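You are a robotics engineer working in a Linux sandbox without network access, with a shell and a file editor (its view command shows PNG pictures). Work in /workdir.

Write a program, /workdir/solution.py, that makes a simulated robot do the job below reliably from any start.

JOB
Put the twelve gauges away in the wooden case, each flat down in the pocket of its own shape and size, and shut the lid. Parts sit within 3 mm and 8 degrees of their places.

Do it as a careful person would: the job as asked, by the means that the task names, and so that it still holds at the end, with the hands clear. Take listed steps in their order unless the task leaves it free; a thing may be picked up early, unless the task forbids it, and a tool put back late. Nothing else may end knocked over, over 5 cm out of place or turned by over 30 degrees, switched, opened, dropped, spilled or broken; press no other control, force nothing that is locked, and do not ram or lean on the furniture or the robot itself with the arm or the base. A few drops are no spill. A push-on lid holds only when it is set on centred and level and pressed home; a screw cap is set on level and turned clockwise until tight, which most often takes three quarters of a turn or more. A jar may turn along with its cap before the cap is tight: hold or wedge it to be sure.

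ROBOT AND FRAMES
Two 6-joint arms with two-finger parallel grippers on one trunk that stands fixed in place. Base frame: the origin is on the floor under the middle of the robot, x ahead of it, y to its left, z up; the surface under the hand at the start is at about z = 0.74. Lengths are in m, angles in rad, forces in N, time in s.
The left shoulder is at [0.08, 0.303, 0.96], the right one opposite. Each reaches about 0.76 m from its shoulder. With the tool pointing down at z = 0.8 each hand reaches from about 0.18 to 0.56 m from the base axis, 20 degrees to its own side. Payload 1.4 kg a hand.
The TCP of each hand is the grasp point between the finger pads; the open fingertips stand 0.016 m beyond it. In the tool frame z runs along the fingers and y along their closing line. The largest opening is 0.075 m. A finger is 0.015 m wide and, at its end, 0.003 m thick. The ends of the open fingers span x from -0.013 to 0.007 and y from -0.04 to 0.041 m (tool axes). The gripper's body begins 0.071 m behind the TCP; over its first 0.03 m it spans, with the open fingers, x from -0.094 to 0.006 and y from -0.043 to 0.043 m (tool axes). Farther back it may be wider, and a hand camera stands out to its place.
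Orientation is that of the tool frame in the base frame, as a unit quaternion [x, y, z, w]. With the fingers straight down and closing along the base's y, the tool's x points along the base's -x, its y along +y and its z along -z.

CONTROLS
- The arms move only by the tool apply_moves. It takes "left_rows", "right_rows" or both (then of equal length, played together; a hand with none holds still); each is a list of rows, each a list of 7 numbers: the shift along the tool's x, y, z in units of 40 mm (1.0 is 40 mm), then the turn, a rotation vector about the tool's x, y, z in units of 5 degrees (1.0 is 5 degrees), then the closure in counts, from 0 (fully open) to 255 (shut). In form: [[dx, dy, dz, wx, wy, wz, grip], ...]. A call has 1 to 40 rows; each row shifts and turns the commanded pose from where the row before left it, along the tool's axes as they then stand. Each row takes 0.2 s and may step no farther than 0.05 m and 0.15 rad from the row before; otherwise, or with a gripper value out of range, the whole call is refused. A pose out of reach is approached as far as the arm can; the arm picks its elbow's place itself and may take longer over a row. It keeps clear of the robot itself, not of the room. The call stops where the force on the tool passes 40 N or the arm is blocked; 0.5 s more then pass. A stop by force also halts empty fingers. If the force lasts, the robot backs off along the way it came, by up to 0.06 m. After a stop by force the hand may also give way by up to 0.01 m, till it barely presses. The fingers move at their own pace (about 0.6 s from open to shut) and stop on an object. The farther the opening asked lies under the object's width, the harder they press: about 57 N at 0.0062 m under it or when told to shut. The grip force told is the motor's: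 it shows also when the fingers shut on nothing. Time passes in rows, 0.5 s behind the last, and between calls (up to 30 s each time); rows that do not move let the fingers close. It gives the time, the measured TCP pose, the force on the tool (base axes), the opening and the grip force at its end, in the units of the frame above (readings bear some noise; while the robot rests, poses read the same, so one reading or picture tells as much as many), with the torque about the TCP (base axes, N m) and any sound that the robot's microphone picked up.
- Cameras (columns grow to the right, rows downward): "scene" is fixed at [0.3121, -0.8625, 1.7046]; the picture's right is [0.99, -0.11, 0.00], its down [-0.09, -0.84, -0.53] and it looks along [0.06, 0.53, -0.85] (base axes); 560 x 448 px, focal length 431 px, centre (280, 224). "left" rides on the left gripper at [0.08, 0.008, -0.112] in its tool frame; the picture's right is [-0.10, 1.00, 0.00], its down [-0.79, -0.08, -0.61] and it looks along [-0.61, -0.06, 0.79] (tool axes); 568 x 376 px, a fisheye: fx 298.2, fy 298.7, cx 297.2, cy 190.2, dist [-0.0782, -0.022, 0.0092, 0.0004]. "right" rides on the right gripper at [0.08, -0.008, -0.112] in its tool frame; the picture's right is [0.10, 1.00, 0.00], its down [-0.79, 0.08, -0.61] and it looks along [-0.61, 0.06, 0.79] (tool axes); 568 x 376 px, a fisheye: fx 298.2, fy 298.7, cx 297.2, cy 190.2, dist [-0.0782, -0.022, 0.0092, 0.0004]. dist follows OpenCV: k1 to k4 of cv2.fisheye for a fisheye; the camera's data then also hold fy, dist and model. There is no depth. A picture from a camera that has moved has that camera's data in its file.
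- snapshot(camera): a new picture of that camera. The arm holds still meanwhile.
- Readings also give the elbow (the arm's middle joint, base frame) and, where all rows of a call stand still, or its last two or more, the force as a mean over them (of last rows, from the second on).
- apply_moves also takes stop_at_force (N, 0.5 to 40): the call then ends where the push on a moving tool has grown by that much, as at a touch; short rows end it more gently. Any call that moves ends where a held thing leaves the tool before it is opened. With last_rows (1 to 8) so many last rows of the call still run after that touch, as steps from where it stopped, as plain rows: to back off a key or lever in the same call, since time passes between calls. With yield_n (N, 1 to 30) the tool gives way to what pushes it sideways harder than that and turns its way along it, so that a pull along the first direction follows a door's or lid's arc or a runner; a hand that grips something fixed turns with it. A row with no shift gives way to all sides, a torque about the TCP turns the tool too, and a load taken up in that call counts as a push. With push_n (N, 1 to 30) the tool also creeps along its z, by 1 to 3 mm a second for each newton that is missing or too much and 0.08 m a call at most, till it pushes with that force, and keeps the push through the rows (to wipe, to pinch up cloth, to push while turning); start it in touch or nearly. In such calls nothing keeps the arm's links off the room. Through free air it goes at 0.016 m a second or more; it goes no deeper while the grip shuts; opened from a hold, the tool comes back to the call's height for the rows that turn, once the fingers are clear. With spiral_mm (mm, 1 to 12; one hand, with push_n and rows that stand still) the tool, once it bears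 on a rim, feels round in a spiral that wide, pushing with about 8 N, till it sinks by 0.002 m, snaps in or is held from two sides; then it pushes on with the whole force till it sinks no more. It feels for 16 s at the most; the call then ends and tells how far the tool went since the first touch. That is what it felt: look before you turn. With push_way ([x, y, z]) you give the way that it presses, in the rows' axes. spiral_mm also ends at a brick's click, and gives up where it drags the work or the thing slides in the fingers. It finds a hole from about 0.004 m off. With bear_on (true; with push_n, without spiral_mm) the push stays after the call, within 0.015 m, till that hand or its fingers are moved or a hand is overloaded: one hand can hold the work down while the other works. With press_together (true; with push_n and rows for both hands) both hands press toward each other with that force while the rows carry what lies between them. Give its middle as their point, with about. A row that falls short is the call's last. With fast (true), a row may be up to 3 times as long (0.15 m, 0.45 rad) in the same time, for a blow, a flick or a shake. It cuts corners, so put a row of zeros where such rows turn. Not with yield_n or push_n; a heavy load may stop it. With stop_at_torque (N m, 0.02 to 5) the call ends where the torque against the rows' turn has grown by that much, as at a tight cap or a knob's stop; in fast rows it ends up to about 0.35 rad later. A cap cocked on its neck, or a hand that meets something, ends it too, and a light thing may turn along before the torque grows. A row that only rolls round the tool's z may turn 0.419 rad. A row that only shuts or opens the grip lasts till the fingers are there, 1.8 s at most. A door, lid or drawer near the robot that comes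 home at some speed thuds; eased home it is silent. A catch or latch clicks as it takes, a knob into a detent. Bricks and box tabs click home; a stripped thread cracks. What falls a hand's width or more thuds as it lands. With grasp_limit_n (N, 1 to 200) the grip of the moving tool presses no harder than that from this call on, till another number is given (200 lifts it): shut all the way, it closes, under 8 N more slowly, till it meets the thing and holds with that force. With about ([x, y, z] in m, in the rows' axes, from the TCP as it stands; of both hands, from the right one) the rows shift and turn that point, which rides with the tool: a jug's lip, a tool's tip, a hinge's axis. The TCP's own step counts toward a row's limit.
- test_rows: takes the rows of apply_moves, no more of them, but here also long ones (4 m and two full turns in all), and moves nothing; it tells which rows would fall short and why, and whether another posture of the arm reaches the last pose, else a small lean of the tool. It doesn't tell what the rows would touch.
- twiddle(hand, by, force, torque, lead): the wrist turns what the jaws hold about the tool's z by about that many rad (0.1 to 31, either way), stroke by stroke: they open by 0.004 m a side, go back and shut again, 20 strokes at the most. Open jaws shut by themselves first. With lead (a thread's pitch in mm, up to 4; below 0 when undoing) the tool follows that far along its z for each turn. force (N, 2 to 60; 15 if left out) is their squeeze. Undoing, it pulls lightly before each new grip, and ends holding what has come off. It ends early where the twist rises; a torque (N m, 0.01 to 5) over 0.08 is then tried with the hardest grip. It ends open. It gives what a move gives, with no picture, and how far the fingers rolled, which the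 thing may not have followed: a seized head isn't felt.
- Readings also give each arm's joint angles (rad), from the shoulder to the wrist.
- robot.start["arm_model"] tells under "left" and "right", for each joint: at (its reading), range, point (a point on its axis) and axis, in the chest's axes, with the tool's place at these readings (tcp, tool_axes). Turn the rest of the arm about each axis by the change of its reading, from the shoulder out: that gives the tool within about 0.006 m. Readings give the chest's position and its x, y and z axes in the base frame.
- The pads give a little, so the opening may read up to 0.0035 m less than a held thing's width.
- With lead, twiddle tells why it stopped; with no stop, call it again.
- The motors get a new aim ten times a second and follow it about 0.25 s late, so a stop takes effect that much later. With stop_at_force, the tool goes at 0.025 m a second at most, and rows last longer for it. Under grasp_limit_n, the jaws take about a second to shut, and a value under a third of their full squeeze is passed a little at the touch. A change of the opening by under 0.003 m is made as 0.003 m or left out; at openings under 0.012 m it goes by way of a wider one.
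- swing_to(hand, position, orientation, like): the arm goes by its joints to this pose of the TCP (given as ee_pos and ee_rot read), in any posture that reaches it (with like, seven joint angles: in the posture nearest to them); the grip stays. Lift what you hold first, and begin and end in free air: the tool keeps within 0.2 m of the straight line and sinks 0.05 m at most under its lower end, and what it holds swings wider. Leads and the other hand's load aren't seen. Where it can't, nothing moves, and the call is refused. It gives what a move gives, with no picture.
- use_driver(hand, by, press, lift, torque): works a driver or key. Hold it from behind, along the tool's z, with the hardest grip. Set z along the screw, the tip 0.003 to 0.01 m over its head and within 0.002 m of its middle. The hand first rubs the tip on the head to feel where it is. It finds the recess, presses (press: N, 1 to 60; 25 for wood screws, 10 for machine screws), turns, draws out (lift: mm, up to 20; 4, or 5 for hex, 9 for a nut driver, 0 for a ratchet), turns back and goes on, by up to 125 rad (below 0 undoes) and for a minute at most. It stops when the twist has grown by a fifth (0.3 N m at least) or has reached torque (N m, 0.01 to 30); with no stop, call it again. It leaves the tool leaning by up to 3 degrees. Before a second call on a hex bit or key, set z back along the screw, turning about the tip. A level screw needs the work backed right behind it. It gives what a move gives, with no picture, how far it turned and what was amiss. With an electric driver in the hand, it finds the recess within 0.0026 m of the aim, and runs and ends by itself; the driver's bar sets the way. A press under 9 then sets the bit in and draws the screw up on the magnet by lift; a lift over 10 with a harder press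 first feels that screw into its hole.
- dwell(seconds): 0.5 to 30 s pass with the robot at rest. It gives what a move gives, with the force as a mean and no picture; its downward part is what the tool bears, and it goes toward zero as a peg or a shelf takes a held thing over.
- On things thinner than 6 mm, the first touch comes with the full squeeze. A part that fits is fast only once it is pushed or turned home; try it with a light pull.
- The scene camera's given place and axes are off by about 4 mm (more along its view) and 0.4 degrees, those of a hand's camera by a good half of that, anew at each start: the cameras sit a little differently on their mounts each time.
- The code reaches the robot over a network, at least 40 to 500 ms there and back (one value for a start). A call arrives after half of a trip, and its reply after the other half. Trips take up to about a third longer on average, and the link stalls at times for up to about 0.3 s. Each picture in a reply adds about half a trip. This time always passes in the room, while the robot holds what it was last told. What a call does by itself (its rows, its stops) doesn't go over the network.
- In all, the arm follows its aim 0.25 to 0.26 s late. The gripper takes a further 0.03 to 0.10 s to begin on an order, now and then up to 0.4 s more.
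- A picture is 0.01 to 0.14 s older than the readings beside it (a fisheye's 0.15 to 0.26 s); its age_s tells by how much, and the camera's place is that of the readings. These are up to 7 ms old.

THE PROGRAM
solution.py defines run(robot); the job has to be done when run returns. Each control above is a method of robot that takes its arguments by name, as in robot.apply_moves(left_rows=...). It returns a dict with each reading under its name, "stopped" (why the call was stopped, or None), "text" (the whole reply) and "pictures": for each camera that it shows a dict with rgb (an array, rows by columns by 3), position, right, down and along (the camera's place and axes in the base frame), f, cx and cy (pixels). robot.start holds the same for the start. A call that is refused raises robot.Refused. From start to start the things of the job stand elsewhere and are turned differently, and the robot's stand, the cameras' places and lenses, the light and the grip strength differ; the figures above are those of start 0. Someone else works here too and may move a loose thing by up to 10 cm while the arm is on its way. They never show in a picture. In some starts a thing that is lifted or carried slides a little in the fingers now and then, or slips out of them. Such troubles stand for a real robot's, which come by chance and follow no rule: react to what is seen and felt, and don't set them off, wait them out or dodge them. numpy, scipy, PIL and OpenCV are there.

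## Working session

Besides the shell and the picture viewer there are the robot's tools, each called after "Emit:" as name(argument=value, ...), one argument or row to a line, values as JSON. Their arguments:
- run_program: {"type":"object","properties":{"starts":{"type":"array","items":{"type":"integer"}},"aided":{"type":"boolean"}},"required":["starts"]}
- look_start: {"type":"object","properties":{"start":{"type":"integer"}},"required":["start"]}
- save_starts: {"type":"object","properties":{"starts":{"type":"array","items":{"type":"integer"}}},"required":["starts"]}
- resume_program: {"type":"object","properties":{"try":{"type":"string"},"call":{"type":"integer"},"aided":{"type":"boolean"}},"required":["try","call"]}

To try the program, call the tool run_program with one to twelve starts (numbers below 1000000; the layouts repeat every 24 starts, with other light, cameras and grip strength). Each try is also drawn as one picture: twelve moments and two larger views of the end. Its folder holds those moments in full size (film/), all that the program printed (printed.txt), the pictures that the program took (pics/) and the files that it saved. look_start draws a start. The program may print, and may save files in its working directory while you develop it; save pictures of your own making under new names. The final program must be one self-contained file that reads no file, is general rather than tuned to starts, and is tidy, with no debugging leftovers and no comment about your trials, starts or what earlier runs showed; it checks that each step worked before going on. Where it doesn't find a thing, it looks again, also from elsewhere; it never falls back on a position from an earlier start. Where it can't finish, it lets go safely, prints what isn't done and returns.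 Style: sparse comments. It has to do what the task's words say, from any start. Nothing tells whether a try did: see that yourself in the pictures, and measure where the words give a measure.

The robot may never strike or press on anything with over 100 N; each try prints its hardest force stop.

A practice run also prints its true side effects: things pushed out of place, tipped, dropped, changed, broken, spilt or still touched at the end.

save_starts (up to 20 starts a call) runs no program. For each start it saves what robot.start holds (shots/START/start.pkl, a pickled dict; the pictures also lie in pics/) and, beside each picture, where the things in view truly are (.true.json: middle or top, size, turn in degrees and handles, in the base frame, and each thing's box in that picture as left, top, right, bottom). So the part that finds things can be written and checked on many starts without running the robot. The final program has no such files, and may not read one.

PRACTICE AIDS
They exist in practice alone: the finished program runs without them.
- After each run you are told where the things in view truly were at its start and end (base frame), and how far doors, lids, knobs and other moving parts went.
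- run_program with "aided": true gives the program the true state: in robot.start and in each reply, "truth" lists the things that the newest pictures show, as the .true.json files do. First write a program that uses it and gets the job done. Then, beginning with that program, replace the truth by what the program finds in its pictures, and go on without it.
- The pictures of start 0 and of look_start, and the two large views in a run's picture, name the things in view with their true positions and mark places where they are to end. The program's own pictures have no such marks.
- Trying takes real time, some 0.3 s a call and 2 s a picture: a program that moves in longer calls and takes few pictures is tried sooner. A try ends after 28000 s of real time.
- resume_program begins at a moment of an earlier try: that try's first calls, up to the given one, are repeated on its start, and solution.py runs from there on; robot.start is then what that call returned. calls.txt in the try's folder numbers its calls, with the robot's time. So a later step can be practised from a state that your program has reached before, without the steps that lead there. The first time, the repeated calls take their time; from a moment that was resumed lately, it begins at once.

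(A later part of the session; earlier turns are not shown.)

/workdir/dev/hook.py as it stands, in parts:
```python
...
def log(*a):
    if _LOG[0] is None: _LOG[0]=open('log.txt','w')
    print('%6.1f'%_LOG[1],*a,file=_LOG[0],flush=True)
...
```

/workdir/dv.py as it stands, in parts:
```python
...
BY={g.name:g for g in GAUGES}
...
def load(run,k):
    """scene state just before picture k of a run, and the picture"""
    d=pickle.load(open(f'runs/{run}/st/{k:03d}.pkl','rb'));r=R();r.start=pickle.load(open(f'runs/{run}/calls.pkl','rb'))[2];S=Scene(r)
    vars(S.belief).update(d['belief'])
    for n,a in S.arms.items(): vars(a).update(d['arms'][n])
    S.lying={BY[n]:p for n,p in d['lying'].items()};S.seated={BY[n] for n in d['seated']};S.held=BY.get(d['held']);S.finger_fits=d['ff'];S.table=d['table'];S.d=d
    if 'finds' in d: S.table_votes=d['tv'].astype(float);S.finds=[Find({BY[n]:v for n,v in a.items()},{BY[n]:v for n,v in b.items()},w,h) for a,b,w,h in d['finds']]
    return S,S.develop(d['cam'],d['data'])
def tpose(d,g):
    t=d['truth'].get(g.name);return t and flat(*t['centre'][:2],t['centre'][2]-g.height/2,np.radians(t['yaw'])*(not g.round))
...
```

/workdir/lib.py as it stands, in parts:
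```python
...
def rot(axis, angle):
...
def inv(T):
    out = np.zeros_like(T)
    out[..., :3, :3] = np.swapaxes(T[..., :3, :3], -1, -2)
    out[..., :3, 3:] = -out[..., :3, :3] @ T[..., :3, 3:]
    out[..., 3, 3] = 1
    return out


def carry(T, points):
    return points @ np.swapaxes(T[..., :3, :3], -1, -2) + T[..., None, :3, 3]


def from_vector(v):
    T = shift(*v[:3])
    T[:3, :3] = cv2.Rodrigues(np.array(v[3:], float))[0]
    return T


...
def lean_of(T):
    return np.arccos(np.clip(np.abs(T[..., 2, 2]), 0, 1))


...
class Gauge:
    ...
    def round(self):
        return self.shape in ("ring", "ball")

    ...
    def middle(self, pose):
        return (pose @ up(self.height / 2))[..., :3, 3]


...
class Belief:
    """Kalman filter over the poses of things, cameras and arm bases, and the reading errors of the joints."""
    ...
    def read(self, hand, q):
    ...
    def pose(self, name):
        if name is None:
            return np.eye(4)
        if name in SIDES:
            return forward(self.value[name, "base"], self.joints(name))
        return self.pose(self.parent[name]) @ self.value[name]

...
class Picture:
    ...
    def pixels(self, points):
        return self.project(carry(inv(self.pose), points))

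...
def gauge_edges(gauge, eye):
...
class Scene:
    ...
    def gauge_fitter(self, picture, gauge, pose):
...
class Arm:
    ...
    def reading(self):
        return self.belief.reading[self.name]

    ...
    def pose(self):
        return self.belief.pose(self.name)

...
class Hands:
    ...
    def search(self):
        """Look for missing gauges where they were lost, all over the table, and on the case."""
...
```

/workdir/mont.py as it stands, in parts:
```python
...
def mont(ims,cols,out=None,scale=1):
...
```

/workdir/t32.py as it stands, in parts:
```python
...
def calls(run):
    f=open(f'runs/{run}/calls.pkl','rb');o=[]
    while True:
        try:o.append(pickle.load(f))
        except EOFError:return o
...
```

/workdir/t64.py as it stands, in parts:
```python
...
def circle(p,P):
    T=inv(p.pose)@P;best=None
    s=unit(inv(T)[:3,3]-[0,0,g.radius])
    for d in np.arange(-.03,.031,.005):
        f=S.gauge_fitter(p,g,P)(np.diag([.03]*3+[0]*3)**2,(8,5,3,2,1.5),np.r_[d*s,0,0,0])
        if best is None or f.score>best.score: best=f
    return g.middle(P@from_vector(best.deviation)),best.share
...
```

```bash
cd /workdir && cat seg.sh dv.py; ./seg.sh 024_start167 150 203 'settle'; ./seg.sh 024_start119 152 225 'settle'
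```

```text
# seg.sh run t0 t1 [exclude]
awk -v a=$2 -v b=$3 '$1>=a && $1<=b' runs/$1/log.txt | grep -Ev "${4:-fit case|settle}" | tr -s ' ' | sed 's/\[ /[/g; s/\. /  /g; s/\.\]/]/g; s/ \]/]/g' | tr -s ' ' | cut -c1-120 | awk '/ pic /{printf "\n%d %s:",$1,$3;next}{$1="";printf "%s",$0}'; echo
import os;os.environ['OPENBLAS_NUM_THREADS']='1'
from lib import *;from mont import mont
import pickle,glob,sys,time
cv2.setNumThreads(1);np.set_printoptions(linewidth=200,suppress=True,precision=1)
BY={g.name:g for g in GAUGES}
try: BY[REST.name]=REST
except NameError: pass
class R: pass
def load(run,k):
    """scene state just before picture k of a run, and the picture"""
    d=pickle.load(open(f'runs/{run}/st/{k:03d}.pkl','rb'));r=R();r.start=pickle.load(open(f'runs/{run}/calls.pkl','rb'))[2];S=Scene(r)
    vars(S.belief).update(d['belief'])
    for n,a in S.arms.items(): vars(a).update(d['arms'][n])
    S.lying={BY[n]:p for n,p in d['lying'].items()};S.seated={BY[n] for n in d['seated']};S.held=BY.get(d['held']);S.finger_fits=d['ff'];S.table=d['table'];S.d=d
    if 'finds' in d: S.table_votes=d['tv'].astype(float);S.finds=[Find({BY[n]:v for n,v in a.items()},{BY[n]:v for n,v in b.items()},w,h) for a,b,w,h in d['finds']]
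    return S,S.develop(d['cam'],d['data'])
def tpose(d,g):
    t=d['truth'].get(g.name);return t and flat(*t['centre'][:2],t['centre'][2]-g.height/2,np.radians(t['yaw'])*(not g.round))
def crop(p,P,g,half=70,z=4,draw=True,gamma=.6):
    c=p.pixels((P@up(g.height/2))[None,:3,3])[0];M=np.array([[z,0,z*(half-c[0])],[0,z,z*(half-c[1])]])
    im=cv2.warpAffine((255*(p.rgb.clip(0,255)/255)**gamma).astype(np.uint8),M,(int(2*half*z),)*2,flags=cv2.INTER_CUBIC)[...,::-1].copy()
    if draw:
        for q in p.pixels(carry(P,gauge_edges(g,(inv(P)@p.pose)[:3,3])[:,:3])): cv2.circle(im,np.round(M@[*q,1]).astype(int),1,(0,255,0),-1)
    return im
def npics(run): return len(glob.glob(f'runs/{run}/st/*.pkl'))
if __name__=='__main__':
    ims=[]
    for a in sys.argv[1:]:
        if '_' in a: run=a;continue
        S,p=load(run,int(a));im=p.rgb.clip(0,255).astype(np.uint8)[...,::-1].copy();cv2.putText(im,run+' '+a,(4,14),0,.45,(0,255,255));ims.append(im)
    mont(ims,min(3,len(ims)),'v/m.png')

151 17: fit case 125/142 [-1 -0.6 0.1 -0.4 3.5 -0.8] fit lid 65/79 [-0.1 -0 -0 -4.5 1.4 0.3] == medium gauge block right tilt 52 cost 17.3 [340 -500] cpu 44 mem 127/2298 extra 0 ends [31 16.8]
161 18: fit gauge 29/32 [8.8 0.4 -2.5 0.7 -1.4 -44.2]
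168 19: fit gauge 17/32 [6.6 0.4 -0.8 -0.6 -1.1 -2.9] miss [6.9 1.7 6.7 0.1 6.9 6.2]
174 20: fit gauge 28/32 [12.3 0.4 -1.1 0.4 3.2 0.5] miss [-13.9 0.9 6.4 -2.9 -8.8 0.8]
181 21: fit gauge 15/16 [7.6 0.1 -0.1 0.2 -0.4 -0.4] miss [-16.8 0.5 4.1 -2.8 15.3 1.9]
189 22: fit gauge 12/16 [2.6 0.2 -1.5 0.1 2.3 -0.4] miss [-14.4 -0.3 2 -0.2 47.9 -1.2]
197 23: fit gauge 16/16 [9.3 0.1 -0.2 0.1 0.3 -0 ] miss [-17.1 0.2 5.2 1 61 0.8] TROUBLE something holds the hand up @prepare>clear_the_way>transfer>pick>take>close_in == prepare [-10.3 -23.6 -161.5] cpu 53 mem 196/2291 extra 0 !mgb 30mm 3deg == lid right [0 112] 0.05 [0 -229 16.5] ends [59.4 29.7]

152 17: fit case 89/98 [-0.9 -0.1 1 2.6 3.8 -0.9] fit lid 69/85 [-0.2 0.2 -0.1 -2.2 1.2 0.2] == medium gauge block right tilt 52 cost 16.3 [380 -300] cpu 49 mem 126/2389 extra 1 ends [28.1 22.6] STOPPED call 61 stopped in row 27 (right hand): the arm was blocked; the commanded pose is now the measured one TROUBLE stopped in row 27 (right hand): the arm was blocked; the commanded pos @prepare>clear_the_way>transfer>pi == prepare [-9.2 -22 -148.9] cpu 55 mem 126/2433 extra 1 == medium gauge block right tilt 52 cost 16.8 [340 260] cpu 59 mem 126/2431 extra 1 ends [25.7 22.6]
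177 18: fit gauge 30/32 [3.4 -0.1 -0.7 -0.1 0.3 19.8]
186 19: fit gauge 12/16 [3.8 -0.4 -0.5 0 -0.7 -0.4] miss [-8.1 1.2 0.7 0.6 72 0.6]
193 20: fit gauge 12/16 [2.1 0.1 -0.5 0.1 -0.1 -0.3] miss [-5.8 -0 2.6 -2.2 83.6 -0.8]
199 21: fit gauge 16/16 [0.4 0.2 -1 0.2 1.5 0.3] miss [0.5 0.6 1.3 2.1 116.7 1.9]
206 22: fit gauge 16/16 [2.3 0.1 -0.3 -0.1 -0.5 0.3] miss [1.1 -0.5 -1.8 1.7 124.7 -1.4]
213 23: fit gauge 16/16 [-1.2 0.2 0.1 0.2 0.7 0 ] miss [3.4 0.5 1.9 1.3 116.8 1 ]
219 24: fit gauge 16/16 [1.5 -0 -0.6 0.2 -0.1 -0 ] miss [-2.1 -0.1 -0.9 2 110.6 -0.2] TROUBLE the hand does not get to its place @prepare>clear_the_way>transfer>pick>take>close_in == prepare [-9.2 -22 -148.9] cpu 67 mem 195/2363 extra 1 !mgb 20mm 1deg == medium gauge block right tilt 52 cost 19.9 [340 260] cpu 70 mem 195/2380 extra 1 !mgb 20mm 1deg ends [32.3 8.6]
```

```bash
cd /workdir && cat > t83.py <<'E'
from dv import *
run=sys.argv[1];g=BY[sys.argv[2]];ims=[]
for k in map(int,sys.argv[3:]):
    S,p=load(run,k);S2,_=load(run,k+1);Q=tpose(S.d,g)
    im=(255*(p.rgb.clip(0,255)/255)**.7).astype(np.uint8)[...,::-1].copy()
    for P,c in ((Q,(0,255,0)),(S2.belief.pose('gauge'),(0,0,255))):
        for q in p.pixels(carry(P,gauge_edges(g,(inv(P)@p.pose)[:3,3])[:,:3])): cv2.circle(im,np.round(q).astype(int),1,c,-1)
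    a=S.arms[S.d['cam']]
    print(k,'tool',a.pose[:3,3]*1e3,'lean %.0f'%np.degrees(lean_of(a.pose)),'cam',p.pose[:3,3]*1e3,'true',Q[:3,3]*1e3,'est',S2.belief.pose('gauge')[:3,3]*1e3,'q',a.q*1e3,'off',S.belief.value[a.name,'offset']*1e3,'base',(a.base-a.nominal)[:3,3]*1e3)
    ims.append(im)
mont(ims,3,'v/m.png')
E
python3 t83.py 024_start167 "medium gauge block" 18 19 20 21 22 23
```

```text
18 tool [ 696.5 -174.9  801.4] lean 51 cam [ 569.8 -212.8  809.4] true [ 737. -168.  740.] est [ 736.4 -167.5  738.3] q [ 176.7 1241.5  847.2  174.7  -63.2  -41.9] off [  1.6   3.2   0.1 -95.    1.8  -3. ] base [-23.6  -0.5   1.1]
19 tool [ 719.8 -171.9  773.2] lean 52 cam [ 590.7 -201.1  778.6] true [ 737. -168.  740.] est [ 740.4 -166.5  737.6] q [ 188.1 1473.6  501.2  268.     2.4    3.5] off [  1.5   3.2  -0.1 -95.    1.8  -3.1] base [-23.8  -0.5   1. ]
20 tool [ 717.5 -171.2  755.5] lean 51 cam [ 588.4 -199.6  763.2] true [ 737. -168.  740.] est [ 751.2 -164.2  737.2] q [ 190.6 1531.6  441.5  287.7    7.1   11. ] off [  1.5   3.4  -0.6 -95.    1.7  -3. ] base [-23.9  -0.5   1.1]
21 tool [ 722.3 -169.9  752.2] lean 53 cam [ 593.  -198.4  756.5] true [ 737. -168.  740.] est [ 755.4 -163.3  737.2] q [ 191.4 1558.7  415.8  260.4    8.1   10.3] off [  1.4   3.5  -0.7 -95.    1.7  -3. ] base [-24.   -0.5   1.1]
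22 tool [ 726.3 -168.2  751.1] lean 55 cam [ 597.  -196.8  751.5] true [ 737. -168.  740.] est [ 756.7 -163.   737. ] q [ 192.1 1558.1  441.5  205.3    6.4   13.7] off [  1.5   3.6  -0.8 -95.    1.7  -3. ] base [-24.   -0.5   1.1]
23 tool [ 731.  -167.8  751.3] lean 55 cam [ 601.7 -196.7  749.7] true [ 737. -168.  740.] est [ 764.9 -161.5  736.9] q [ 191.  1621.9  319.6  248.6    4.6   11.2] off [  1.4   3.6  -0.8 -95.    1.7  -3. ] base [-24.   -0.5   1.1]
```

View /workdir/v/m.png

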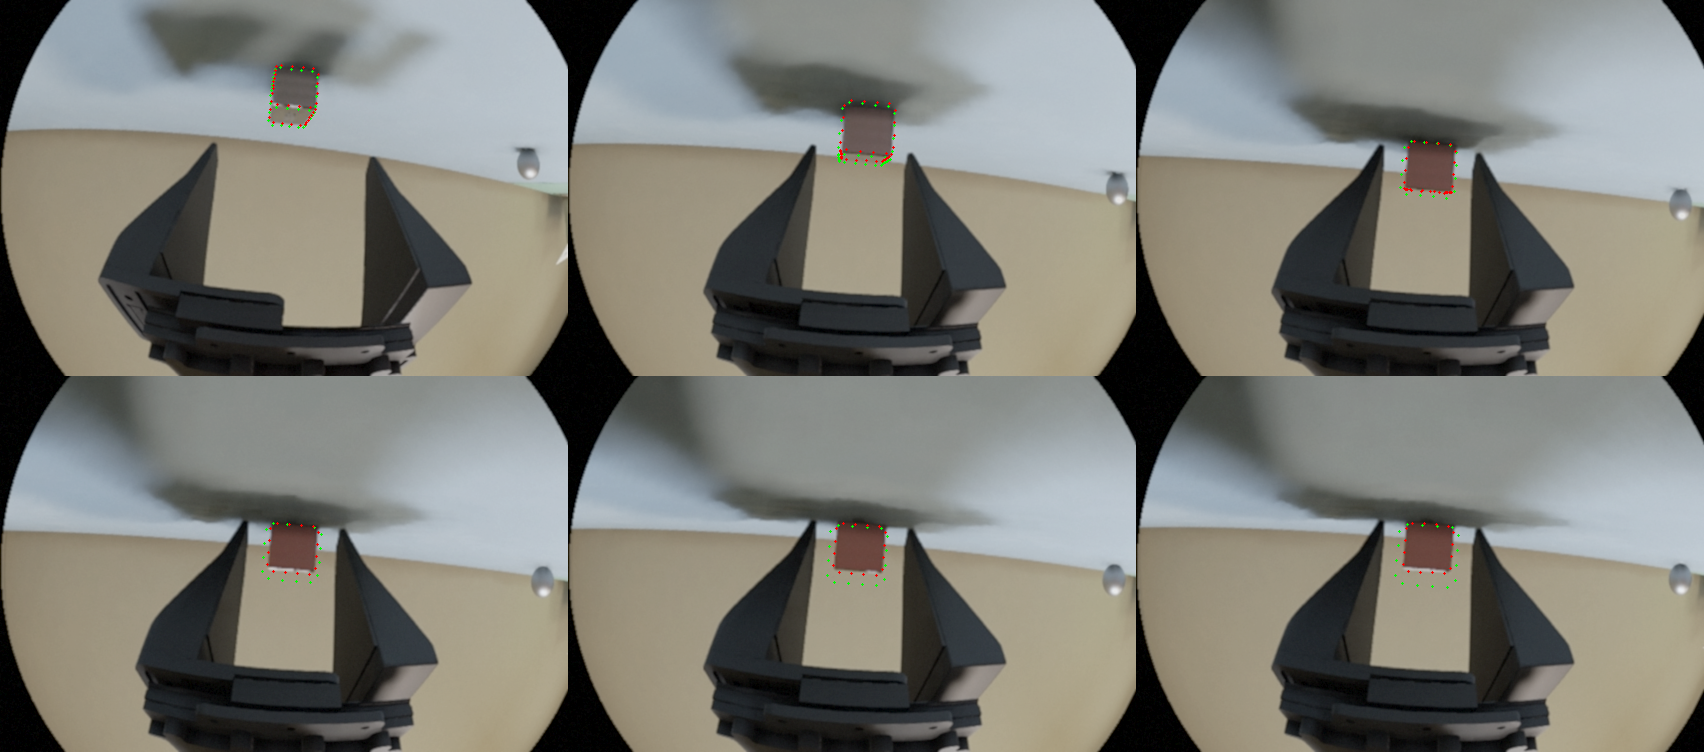

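```bash
cd /workdir && python3 t83.py 024_start119 "medium gauge block" 18 19 20 21 22 24; cat > t84.py <<'E'
import pickle,sys,numpy as np
np.set_printoptions(linewidth=200,suppress=True,precision=2)
f=open(f'runs/{sys.argv[1]}/calls.pkl','rb');h=sys.argv[4];n=0
while True:
    try: k,kw,r=pickle.load(f)
    except EOFError: break
    if float(sys.argv[2])<=r.get('t',-1)<=float(sys.argv[3]) and k!='snapshot' and (k=='dwell' or r['stopped']):
        print(n,'%.0f'%r['t'],k[:5],np.round(np.array(r[h+'_ee_pos'])*1e3),np.round(r[h+'_force']),np.array(r[h+'_ft_torque']),np.array(r[h+'_joint angles']))
    n+=1
E
python3 t84.py 024_start119 160 222 right; python3 t84.py 024_start167 158 200 right
```

```text
18 tool [ 719.8 -167.7  817.6] lean 53 cam [ 583.  -183.9  820.4] true [ 737. -168.  740.] est [ 750.4 -164.5  739.6] q [ 211.3 1396.1  487.4  359.2  108.4   98.1] off [ -1.3   0.5   1.  -91.1   2.    2. ] base [-22.7   1.3  -0.1]
19 tool [ 732.7 -169.2  758.5] lean 56 cam [ 598.5 -200.4  753.6] true [ 737. -168.  740.] est [ 752.6 -164.3  739.1] q [ 186.7 1549.7  448.9  182.8    3.4   12.4] off [ -1.4   0.5   0.8 -91.    2.    2.1] base [-22.8   1.3  -0.1]
20 tool [ 733.  -167.7  760.9] lean 57 cam [ 598.8 -198.5  754.5] true [ 737. -168.  740.] est [ 753.6 -164.1  738.9] q [ 189.8 1529.2  489.1  152.1    8.9   15.4] off [ -1.4   0.6   0.7 -91.1   2.    2. ] base [-22.9   1.3  -0.1]
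21 tool [ 737.5 -167.5  764.8] lean 59 cam [ 603.7 -199.   754. ] true [ 737. -168.  740.] est [ 753.8 -164.1  738.7] q [ 187.5 1522.4  510.5  105.5    2.8   11.5] off [ -1.4   0.6   0.6 -91.2   2.    2. ] base [-23.    1.3  -0.1]
22 tool [ 741.2 -165.8  764.2] lean 59 cam [ 607.5 -196.9  752.1] true [ 737. -168.  740.] est [ 754.5 -164.   738.5] q [ 189.2 1570.4  421.   137.5    4.9   15.4] off [ -1.5   0.6   0.7 -91.3   1.9   2. ] base [-23.    1.3  -0.1]
24 tool [ 738.9 -166.7  761.6] lean 58 cam [ 605.1 -197.9  751.5] true [ 737. -168.  740.] est [ 754.6 -164.   738.5] q [ 188.4 1569.6  422.5  151.4    3.8   14.2] off [ -1.5   0.6   0.6 -91.3   2.    1.9] base [-23.    1.3  -0.1]
61 162 apply [ 728. -170.  805.] [ 6.  1. -0.] [-0.05  0.06 -0.04] [0.21 1.39 0.   0.46 0.45 1.68 0.09]
65 176 dwell [ 729. -171.  804.] [ 4.  2. -2.] [0.01 0.   0.05] [0.21 1.38 0.   0.48 0.44 1.68 0.1 ]
66 178 dwell [ 729. -171.  804.] [ 4.  1. -2.] [ 0.01 -0.02  0.06] [0.21 1.38 0.   0.48 0.44 1.68 0.1 ]
69 185 dwell [ 741. -168.  742.] [2. 0. 1.] [-0.03  0.07  0.09] [0.19 1.54 0.   0.44 0.26 1.57 0.01]
70 186 dwell [ 741. -168.  742.] [1. 0. 1.] [-0.04  0.08  0.06] [0.19 1.54 0.   0.44 0.26 1.57 0.01]
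73 192 dwell [ 742. -166.  744.] [-11.  -3.   3.] [-0.02  0.04  0.04] [0.2  1.52 0.   0.48 0.23 1.58 0.01]
74 193 dwell [ 742. -166.  745.] [-11.  -2.   3.] [-0.03  0.08  0.08] [0.2  1.52 0.   0.48 0.23 1.58 0.01]
77 199 dwell [ 747. -166.  748.] [-11.  -3.   4.] [-0.04  0.02  0.11] [0.19 1.52 0.   0.49 0.19 1.57 0.01]
80 205 dwell [ 750. -164.  746.] [8. 1. 1.] [-0.1   0.89  0.18] [0.19 1.57 0.   0.4  0.22 1.58 0.01]
81 206 dwell [ 750. -164.  746.] [7. 1. 2.] [-0.09  0.84  0.2 ] [0.19 1.57 0.   0.4  0.22 1.58 0.01]
84 212 dwell [ 748. -166.  751.] [ 1. -0.  1.] [-0.02  0.08  0.07] [0.19 1.53 0.   0.45 0.21 1.57 0.01]
85 213 dwell [ 748. -166.  751.] [ 2. -1.  1.] [-0.04  0.    0.08] [0.19 1.53 0.   0.45 0.21 1.57 0.01]
88 219 dwell [ 748. -165.  744.] [8. 1. 2.] [-0.1  0.9  0.2] [0.19 1.57 0.   0.4  0.24 1.57 0.01]
89 220 dwell [ 748. -165.  744.] [7. 0. 2.] [-0.1   0.84  0.2 ] [0.19 1.57 0.   0.4  0.24 1.57 0.01]
64 161 dwell [ 705. -178.  788.] [-12.  -2.   1.] [-0.04  0.08 -0.08] [ 0.17  1.22  0.    0.85  0.26  1.5  -0.04]
67 167 dwell [ 728. -171.  759.] [ 1. -1.  2.] [-0.03  0.13  0.07] [0.19 1.45 0.   0.51 0.34 1.57 0.01]
68 168 dwell [ 728. -171.  759.] [ 1. -2.  2.] [-0.03  0.12  0.07] [0.19 1.45 0.   0.51 0.34 1.57 0.01]
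71 174 dwell [ 726. -171.  742.] [ 3. -1.  1.] [-0.04  0.07  0.09] [0.19 1.51 0.   0.45 0.36 1.57 0.02]
72 175 dwell [ 726. -170.  742.] [ 2. -0.  1.] [0.03 0.05 0.1 ] [0.19 1.51 0.   0.45 0.36 1.57 0.02]
75 180 dwell [ 730. -169.  738.] [-2. -1.  0.] [0.04 0.04 0.05] [0.19 1.54 0.   0.42 0.34 1.57 0.02]
76 182 dwell [ 730. -169.  738.] [-2.  0.  1.] [-0.02  0.03  0.04] [0.19 1.54 0.   0.42 0.34 1.57 0.02]
79 188 dwell [ 735. -168.  737.] [-8. -2.  1.] [ 0.   -0.05  0.05] [0.19 1.53 0.   0.46 0.28 1.57 0.02]
80 190 dwell [ 735. -167.  737.] [-7. -2.  1.] [-0.05 -0.04  0.02] [0.19 1.53 0.   0.46 0.28 1.57 0.02]
83 197 dwell [ 739. -167.  736.] [ 7.  1. -1.] [-0.01  0.37  0.12] [0.19 1.59 0.   0.36 0.31 1.57 0.02]
84 198 dwell [ 739. -167.  736.] [ 6.  0. -2.] [-0.05  0.31  0.14] [0.19 1.59 0.   0.36 0.31 1.57 0.02]
```

View /workdir/v/m.png

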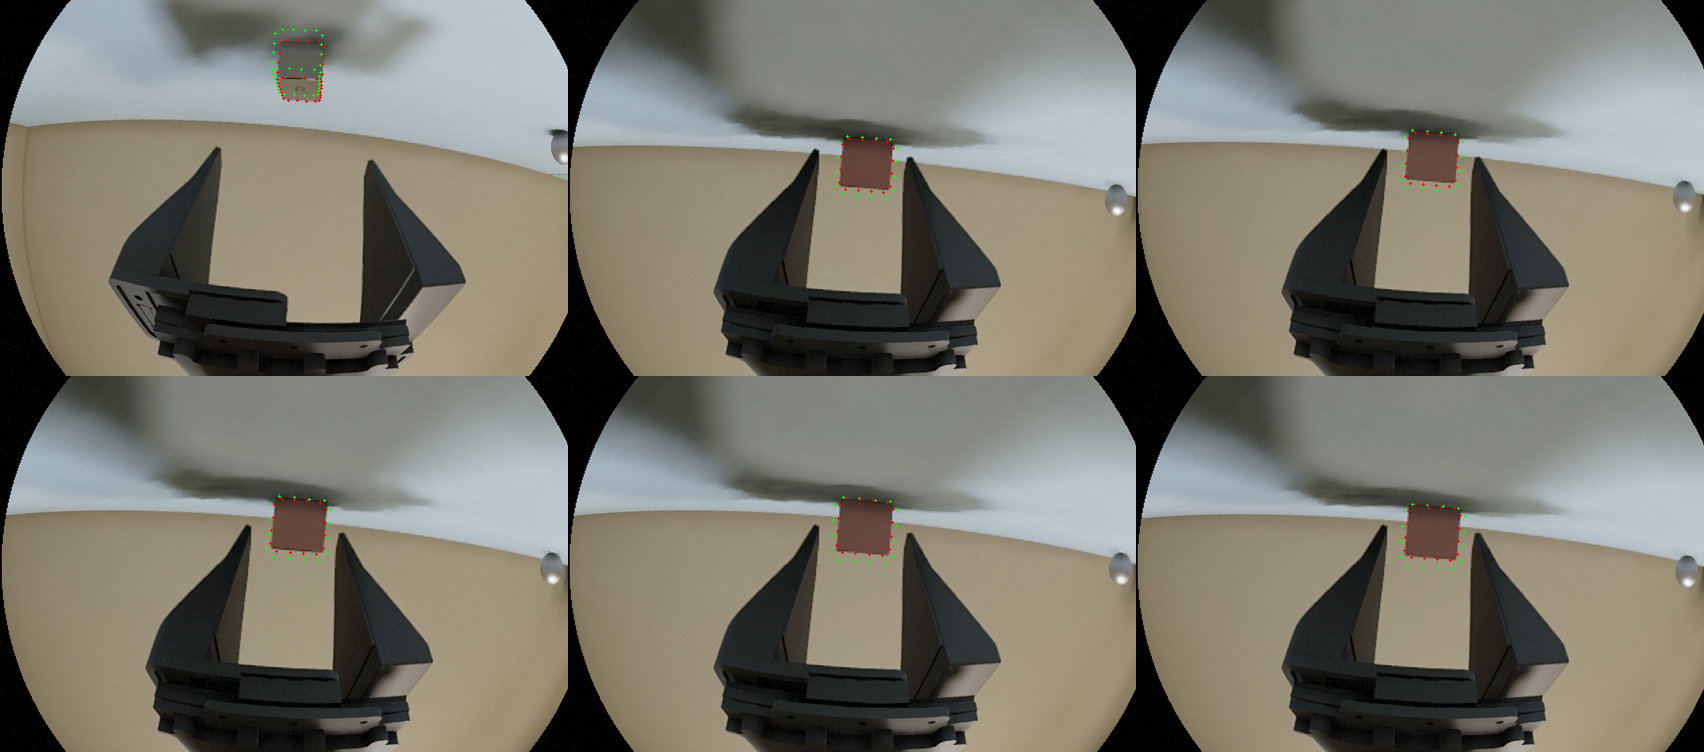

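```bash
cd /workdir && cat > t85.py <<'E'
from dv import *
g=BY['medium gauge block'];ims=[];print(g)
for run,ks in (('024_start167',(19,20,21,23)),('024_start119',(19,21,22,24))):
  for k in ks:
    S,p=load(run,k);Q=tpose(S.d,g);z=3;M=np.array([[z,0,-z*222],[0,z,-z*110]],float)
    im=cv2.warpAffine((255*(p.rgb.clip(0,255)/255)**.7).astype(np.uint8),M,(450,300),flags=cv2.INTER_CUBIC)[...,::-1].copy();ims.append(im)
    print(k,S.d['data'].get('age_s'),S.d['truth']['medium gauge block'],S.d['truth']['gauge case']['centre'])
mont(ims,4,'v/m.png')
E
python3 t85.py
```

```text
Gauge(name='medium gauge block', shape='prism', finish='steel', outline=array([[-0., -0.],
       [ 0., -0.],
       [ 0.,  0.],
       [-0.,  0.]]), height=0.024, pocket=(-0.022, -0.068), turns=2, bore=0.0, balance=0.0)
19 0.204 {'name': 'medium gauge block', 'centre': [0.737, -0.168, 0.752], 'size': [0.043, 0.024, 0.024], 'yaw': 10.0, 'tilt': 0, 'foot_top_z': [0.74, 0.764]} [0.432, -0.078, 0.756]
20 0.233 {'name': 'medium gauge block', 'centre': [0.737, -0.168, 0.752], 'size': [0.043, 0.024, 0.024], 'yaw': 10.0, 'tilt': 0, 'foot_top_z': [0.74, 0.764]} [0.432, -0.078, 0.756]
21 0.203 {'name': 'medium gauge block', 'centre': [0.737, -0.168, 0.752], 'size': [0.043, 0.024, 0.024], 'yaw': 10.0, 'tilt': 0, 'foot_top_z': [0.74, 0.764]} [0.432, -0.078, 0.756]
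23 0.227 {'name': 'medium gauge block', 'centre': [0.737, -0.168, 0.752], 'size': [0.043, 0.024, 0.024], 'yaw': 10.0, 'tilt': 0, 'foot_top_z': [0.74, 0.764]} [0.432, -0.078, 0.756]
19 0.201 {'name': 'medium gauge block', 'centre': [0.737, -0.168, 0.752], 'size': [0.043, 0.024, 0.024], 'yaw': 10.0, 'tilt': 0, 'foot_top_z': [0.74, 0.764]} [0.433, -0.079, 0.756]
21 0.169 {'name': 'medium gauge block', 'centre': [0.737, -0.168, 0.752], 'size': [0.043, 0.024, 0.024], 'yaw': 10.0, 'tilt': 0, 'foot_top_z': [0.74, 0.764]} [0.433, -0.079, 0.756]
22 0.192 {'name': 'medium gauge block', 'centre': [0.737, -0.168, 0.752], 'size': [0.043, 0.024, 0.024], 'yaw': 10.0, 'tilt': 0, 'foot_top_z': [0.74, 0.764]} [0.433, -0.079, 0.756]
24 0.185 {'name': 'medium gauge block', 'centre': [0.737, -0.168, 0.752], 'size': [0.043, 0.024, 0.024], 'yaw': 10.0, 'tilt': 0, 'foot_top_z': [0.74, 0.764]} [0.433, -0.079, 0.756]
```

View /workdir/v/m.png

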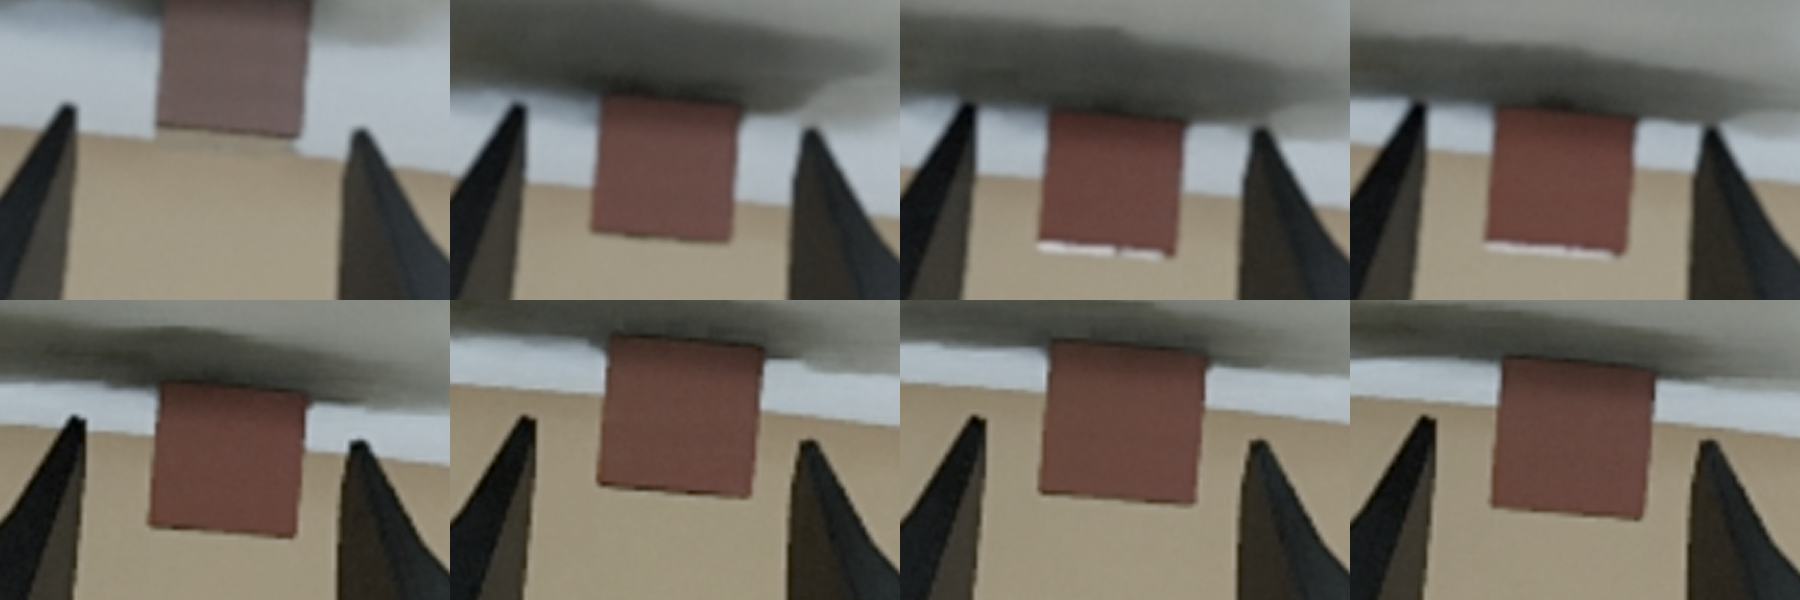

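```bash
cd /workdir && cat > t86.py <<'E'
from dv import *
import re
rows=[]
for run in sorted(glob.glob('runs/024_start*')):
    run=run[5:];L=open(f'runs/{run}/log.txt').read().split('\n');k=None;g=None;seq=[]
    for l in L:
        m=re.search(r'pic (\d+) (\w+)',l)
        if m: k=int(m[1])
        m=re.search(r'== (.*) (left|right) tilt',l)
        if m: g=BY[m[1]];on=True
        if ' == lid' in l or ' == slide' in l or ' grip ' in l or 'TROUBLE' in l: g=None
        if g and 'fit gauge' in l: seq.append((k,g))
    for k,g in seq:
        d=pickle.load(open(f'runs/{run}/st/{k:03d}.pkl','rb'))
        if d['belief']['reading'][d['cam']][2]>1.0: continue
        S,p=load(run,k);Q=tpose(S.d,g);a=S.arms[S.d['cam']]
        if Q is None: continue
        d2=pickle.load(open(f'runs/{run}/st/{k+1:03d}.pkl','rb'));B=Belief();vars(B).update(d2['belief'])
        P=B.pose('gauge') if B.parent['gauge'] is None else S.belief.pose('gauge')
        f=S.gauge_fitter(p,g,P)(np.diag(np.square([.02,.02,.02,.01,.01,.03*(not g.round)+1e-4])),(5,3,2,1.5));E=P@from_vector(f.deviation)
        e=rot(2,-a.q[0])[:3,:3]@(g.middle(E)-g.middle(Q))*1e3
        rows.append((a.reading[2],'%s %3d %-4s %s lean %2.0f q %s share %.2f err %s o4 %.0f'%(run[9:],k,''.join(w[0] for w in g.name.split()),a.name[0],np.degrees(lean_of(a.pose)),(a.reading[1:4]*100).round(),f.share,e.round(),S.belief.value[a.name,'offset'][3]*1e3)))
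for r in rows: print(r[1])
E
python3 t86.py | tr -s ' ' | sed 's/\. / /g; s/\.\]/]/g' > v/t86.txt; wc -l v/t86.txt; awk '$6>=26' v/t86.txt | head -120
```

```text
226 v/t86.txt
119 18 mgb r lean 53 q [138 48 44] share 0.92 err [15 1 -1] o4 -91
119 19 mgb r lean 56 q [154 44 26] share 1.00 err [18 1 -2] o4 -91
119 20 mgb r lean 57 q [152 48 23] share 0.94 err [22 1 -2] o4 -91
119 21 mgb r lean 59 q [151 51 18] share 1.00 err [18 1 -2] o4 -91
119 22 mgb r lean 59 q [156 42 22] share 1.00 err [21 1 -2] o4 -91
119 23 mgb r lean 59 q [152 47 21] share 1.00 err [16 1 -1] o4 -91
119 24 mgb r lean 58 q [156 42 23] share 1.00 err [20 1 -2] o4 -91
119 26 mgb r lean 52 q [122 86 24] share 0.95 err [1 1 0] o4 -91
119 27 mgb r lean 52 q [147 49 36] share 0.70 err [13 0 -1] o4 -91
119 28 mgb r lean 53 q [154 41 35] share 0.81 err [23 1 -1] o4 -91
119 29 mgb r lean 55 q [150 47 29] share 0.98 err [20 1 -1] o4 -91
119 30 mgb r lean 57 q [152 48 22] share 1.00 err [23 1 -1] o4 -91
119 31 mgb r lean 57 q [155 43 25] share 0.94 err [21 1 -1] o4 -91
119 74 lrg r lean 29 q [117 73 84] share 0.88 err [ 3 -2 0] o4 -93
119 75 lrg r lean 28 q [133 59 84] share 0.88 err [10 -2 1] o4 -93
119 76 lrg r lean 29 q [135 51 86] share 0.91 err [13 -2 0] o4 -93
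119 77 lrg r lean 28 q [137 51 87] share 0.93 err [13 -2 -1] o4 -93
119 78 lrg r lean 28 q [142 42 91] share 0.93 err [26 -2 -0] o4 -93
119 79 lrg r lean 29 q [145 38 91] share 0.88 err [31 -2 0] o4 -93
119 80 lrg r lean 29 q [146 35 89] share 0.92 err [33 -2 -1] o4 -93
119 125 mms l lean 48 q [124 72 27] share 0.94 err [ 3 -1 0] o4 75
119 126 mms l lean 48 q [131 77 15] share 0.91 err [ 3 -1 0] o4 75
119 137 lrg r lean 30 q [120 64 88] share 0.94 err [ 5 -2 -0] o4 -95
119 138 lrg r lean 29 q [138 45 90] share 0.86 err [18 -3 1] o4 -95
119 160 mgb r lean 52 q [133 60 39] share 0.94 err [ 8 -1 -1] o4 -94
119 161 mgb r lean 52 q [151 45 35] share 0.88 err [18 -1 -1] o4 -94
119 162 mgb r lean 55 q [148 52 26] share 0.88 err [19 -1 -2] o4 -94
119 163 mgb r lean 54 q [153 44 31] share 0.94 err [23 -1 -2] o4 -94
119 164 mgb r lean 56 q [153 44 27] share 1.00 err [19 -1 -2] o4 -94
119 165 mgb r lean 58 q [152 44 24] share 1.00 err [18 -1 -2] o4 -94
119 166 mgb r lean 56 q [149 51 24] share 0.88 err [15 -1 -2] o4 -94
144 110 sms r lean 49 q [119 89 19] share 1.00 err [ 2 3 -1] o4 58
144 111 sms r lean 50 q [140 62 23] share 0.97 err [ 3 3 -0] o4 58
144 122 lms r lean 55 q [116 98 -0] share 1.00 err [-0 3 0] o4 58
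144 123 lms r lean 55 q [140 67 5] share 0.94 err [2 3 0] o4 58
149 16 hg r lean 47 q [127 67 89] share 0.90 err [-2 -0 0] o4 10
149 17 hg r lean 48 q [135 58 81] share 0.77 err [-1 -1 1] o4 9
152 10 vb r lean 32 q [112 85 66] share 0.98 err [ 0 2 -0] o4 -21
152 11 vb r lean 32 q [126 74 63] share 0.90 err [-0 1 0] o4 -21
152 22 lgb l lean 28 q [116 74 74] share 0.76 err [0 1 1] o4 13
152 23 lgb l lean 28 q [128 65 71] share 0.80 err [-0 0 0] o4 13
152 75 hg l lean 27 q [114 80 73] share 0.81 err [ 0 -1 1] o4 11
152 76 hg l lean 28 q [122 78 65] share 0.69 err [-1 2 1] o4 11
152 77 hg l lean 28 q [124 76 65] share 0.71 err [-4 2 2] o4 11
152 78 hg l lean 28 q [121 80 64] share 0.68 err [-3 2 1] o4 11
152 84 ag r lean 27 q [115 76 84] share 0.97 err [-0 -1 -0] o4 -22
152 85 ag r lean 28 q [125 73 77] share 0.91 err [ 0 -0 0] o4 -22
155 37 lrg r lean 29 q [118 70 70] share 0.73 err [ 5 1 -2] o4 63
155 38 lrg r lean 28 q [133 56 70] share 0.81 err [ 8 0 -0] o4 63
155 119 mms l lean 52 q [127 76 71] share 0.94 err [ 3 -0 1] o4 66
155 120 mms l lean 52 q [144 49 71] share 0.94 err [14 -1 0] o4 66
155 122 mms l lean 48 q [119 96 37] share 0.94 err [ 1 -1 1] o4 66
155 123 mms l lean 48 q [120 95 38] share 0.97 err [ 1 -1 1] o4 66
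159 37 mms l lean 51 q [121 86 25] share 0.97 err [3 1 0] o4 -58
159 38 mms l lean 54 q [162 24 40] share 0.81 err [12 0 1] o4 -58
159 39 mms l lean 51 q [160 24 47] share 0.47 err [32 1 -1] o4 -58
159 122 mms l lean 52 q [119 93 18] share 1.00 err [2 1 0] o4 -56
159 123 mms l lean 53 q [134 80 14] share 0.91 err [ 1 1 -1] o4 -59
159 140 lms l lean 28 q [110 85 78] share 1.00 err [0 1 1] o4 -61
159 141 lms l lean 28 q [124 75 73] share 1.00 err [1 1 1] o4 -61
159 142 lms l lean 28 q [127 70 75] share 1.00 err [2 1 0] o4 -61
166 47 sgb r lean 43 q [132 55 57] share 0.93 err [-0 -2 -1] o4 -26
166 48 sgb r lean 44 q [137 60 47] share 0.93 err [-0 -1 -0] o4 -26
166 105 sms r lean 39 q [115 85 48] share 1.00 err [ 2 1 -1] o4 -29
166 106 sms r lean 40 q [123 88 36] share 0.92 err [1 1 0] o4 -29
166 107 sms r lean 40 q [123 87 36] share 0.96 err [ 1 0 -0] o4 -29
166 108 sms r lean 40 q [124 86 36] share 1.00 err [ 1 0 -0] o4 -29
167 18 mgb r lean 51 q [123 84 26] share 0.91 err [ 2 1 -3] o4 -95
167 19 mgb r lean 52 q [146 50 35] share 0.56 err [11 1 -3] o4 -95
167 20 mgb r lean 51 q [152 44 37] share 0.91 err [21 1 -3] o4 -95
167 21 mgb r lean 53 q [154 41 34] share 1.00 err [25 1 -3] o4 -95
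167 22 mgb r lean 55 q [154 44 29] share 0.75 err [23 1 -4] o4 -95
167 23 mgb r lean 55 q [161 32 33] share 1.00 err [30 1 -3] o4 -95
167 40 lrg r lean 29 q [117 72 83] share 0.72 err [ 4 -3 -1] o4 -94
167 41 lrg r lean 28 q [128 66 79] share 0.81 err [ 8 -2 -1] o4 -94
167 42 lrg r lean 28 q [132 60 82] share 0.85 err [10 -2 -1] o4 -94
167 93 mms l lean 48 q [116 89 19] share 0.94 err [ 2 -1 -0] o4 79
167 94 mms l lean 48 q [131 77 14] share 0.94 err [ 3 -1 -0] o4 78
191 23 mgb r lean 53 q [135 54 40] share 0.81 err [13 0 -3] o4 -90
191 24 mgb r lean 54 q [151 49 29] share 0.94 err [19 1 -3] o4 -90
191 25 mgb r lean 56 q [150 51 23] share 0.88 err [16 1 -3] o4 -91
191 26 mgb r lean 58 q [152 46 23] share 0.97 err [19 1 -3] o4 -91
191 27 mgb r lean 57 q [151 51 21] share 1.00 err [18 1 -3] o4 -91
191 28 mgb r lean 59 q [152 45 22] share 1.00 err [18 1 -3] o4 -91
191 29 mgb r lean 57 q [150 52 20] share 1.00 err [16 1 -3] o4 -91
191 30 mgb r lean 52 q [138 55 39] share 0.89 err [ 9 0 -1] o4 -91
191 31 mgb r lean 53 q [153 44 34] share 0.94 err [22 1 -2] o4 -91
191 32 mgb r lean 55 q [152 46 28] share 0.94 err [21 1 -2] o4 -91
191 33 mgb r lean 57 q [150 49 24] share 0.88 err [24 2 -3] o4 -91
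191 34 mgb r lean 57 q [152 48 23] share 0.88 err [20 1 -2] o4 -91
191 35 mgb r lean 58 q [152 48 21] share 1.00 err [22 1 -2] o4 -91
191 36 mgb r lean 59 q [154 43 22] share 0.88 err [20 1 -2] o4 -91
191 67 lrg r lean 29 q [115 75 82] share 0.86 err [ 4 -1 -2] o4 -91
191 68 lrg r lean 27 q [128 68 79] share 0.87 err [ 9 -0 -1] o4 -91
191 69 lrg r lean 28 q [129 65 80] share 0.83 err [ 9 -1 -2] o4 -91
191 71 lrg r lean 29 q [117 70 85] share 0.83 err [ 4 -1 -1] o4 -91
191 72 lrg r lean 28 q [124 76 74] share 0.82 err [ 5 -1 -1] o4 -91
191 73 lrg r lean 27 q [125 75 76] share 0.87 err [ 6 -1 -1] o4 -91
191 74 lrg r lean 28 q [125 73 76] share 0.78 err [ 6 -1 -0] o4 -91
191 109 mms l lean 48 q [126 67 30] share 0.94 err [ 3 -0 -0] o4 68
191 110 mms l lean 48 q [133 73 18] share 1.00 err [ 4 -1 -0] o4 68
191 111 mms l lean 48 q [130 78 14] share 0.94 err [ 3 -0 -1] o4 68
191 112 mms l lean 48 q [132 77 14] share 1.00 err [ 3 -0 0] o4 68
```

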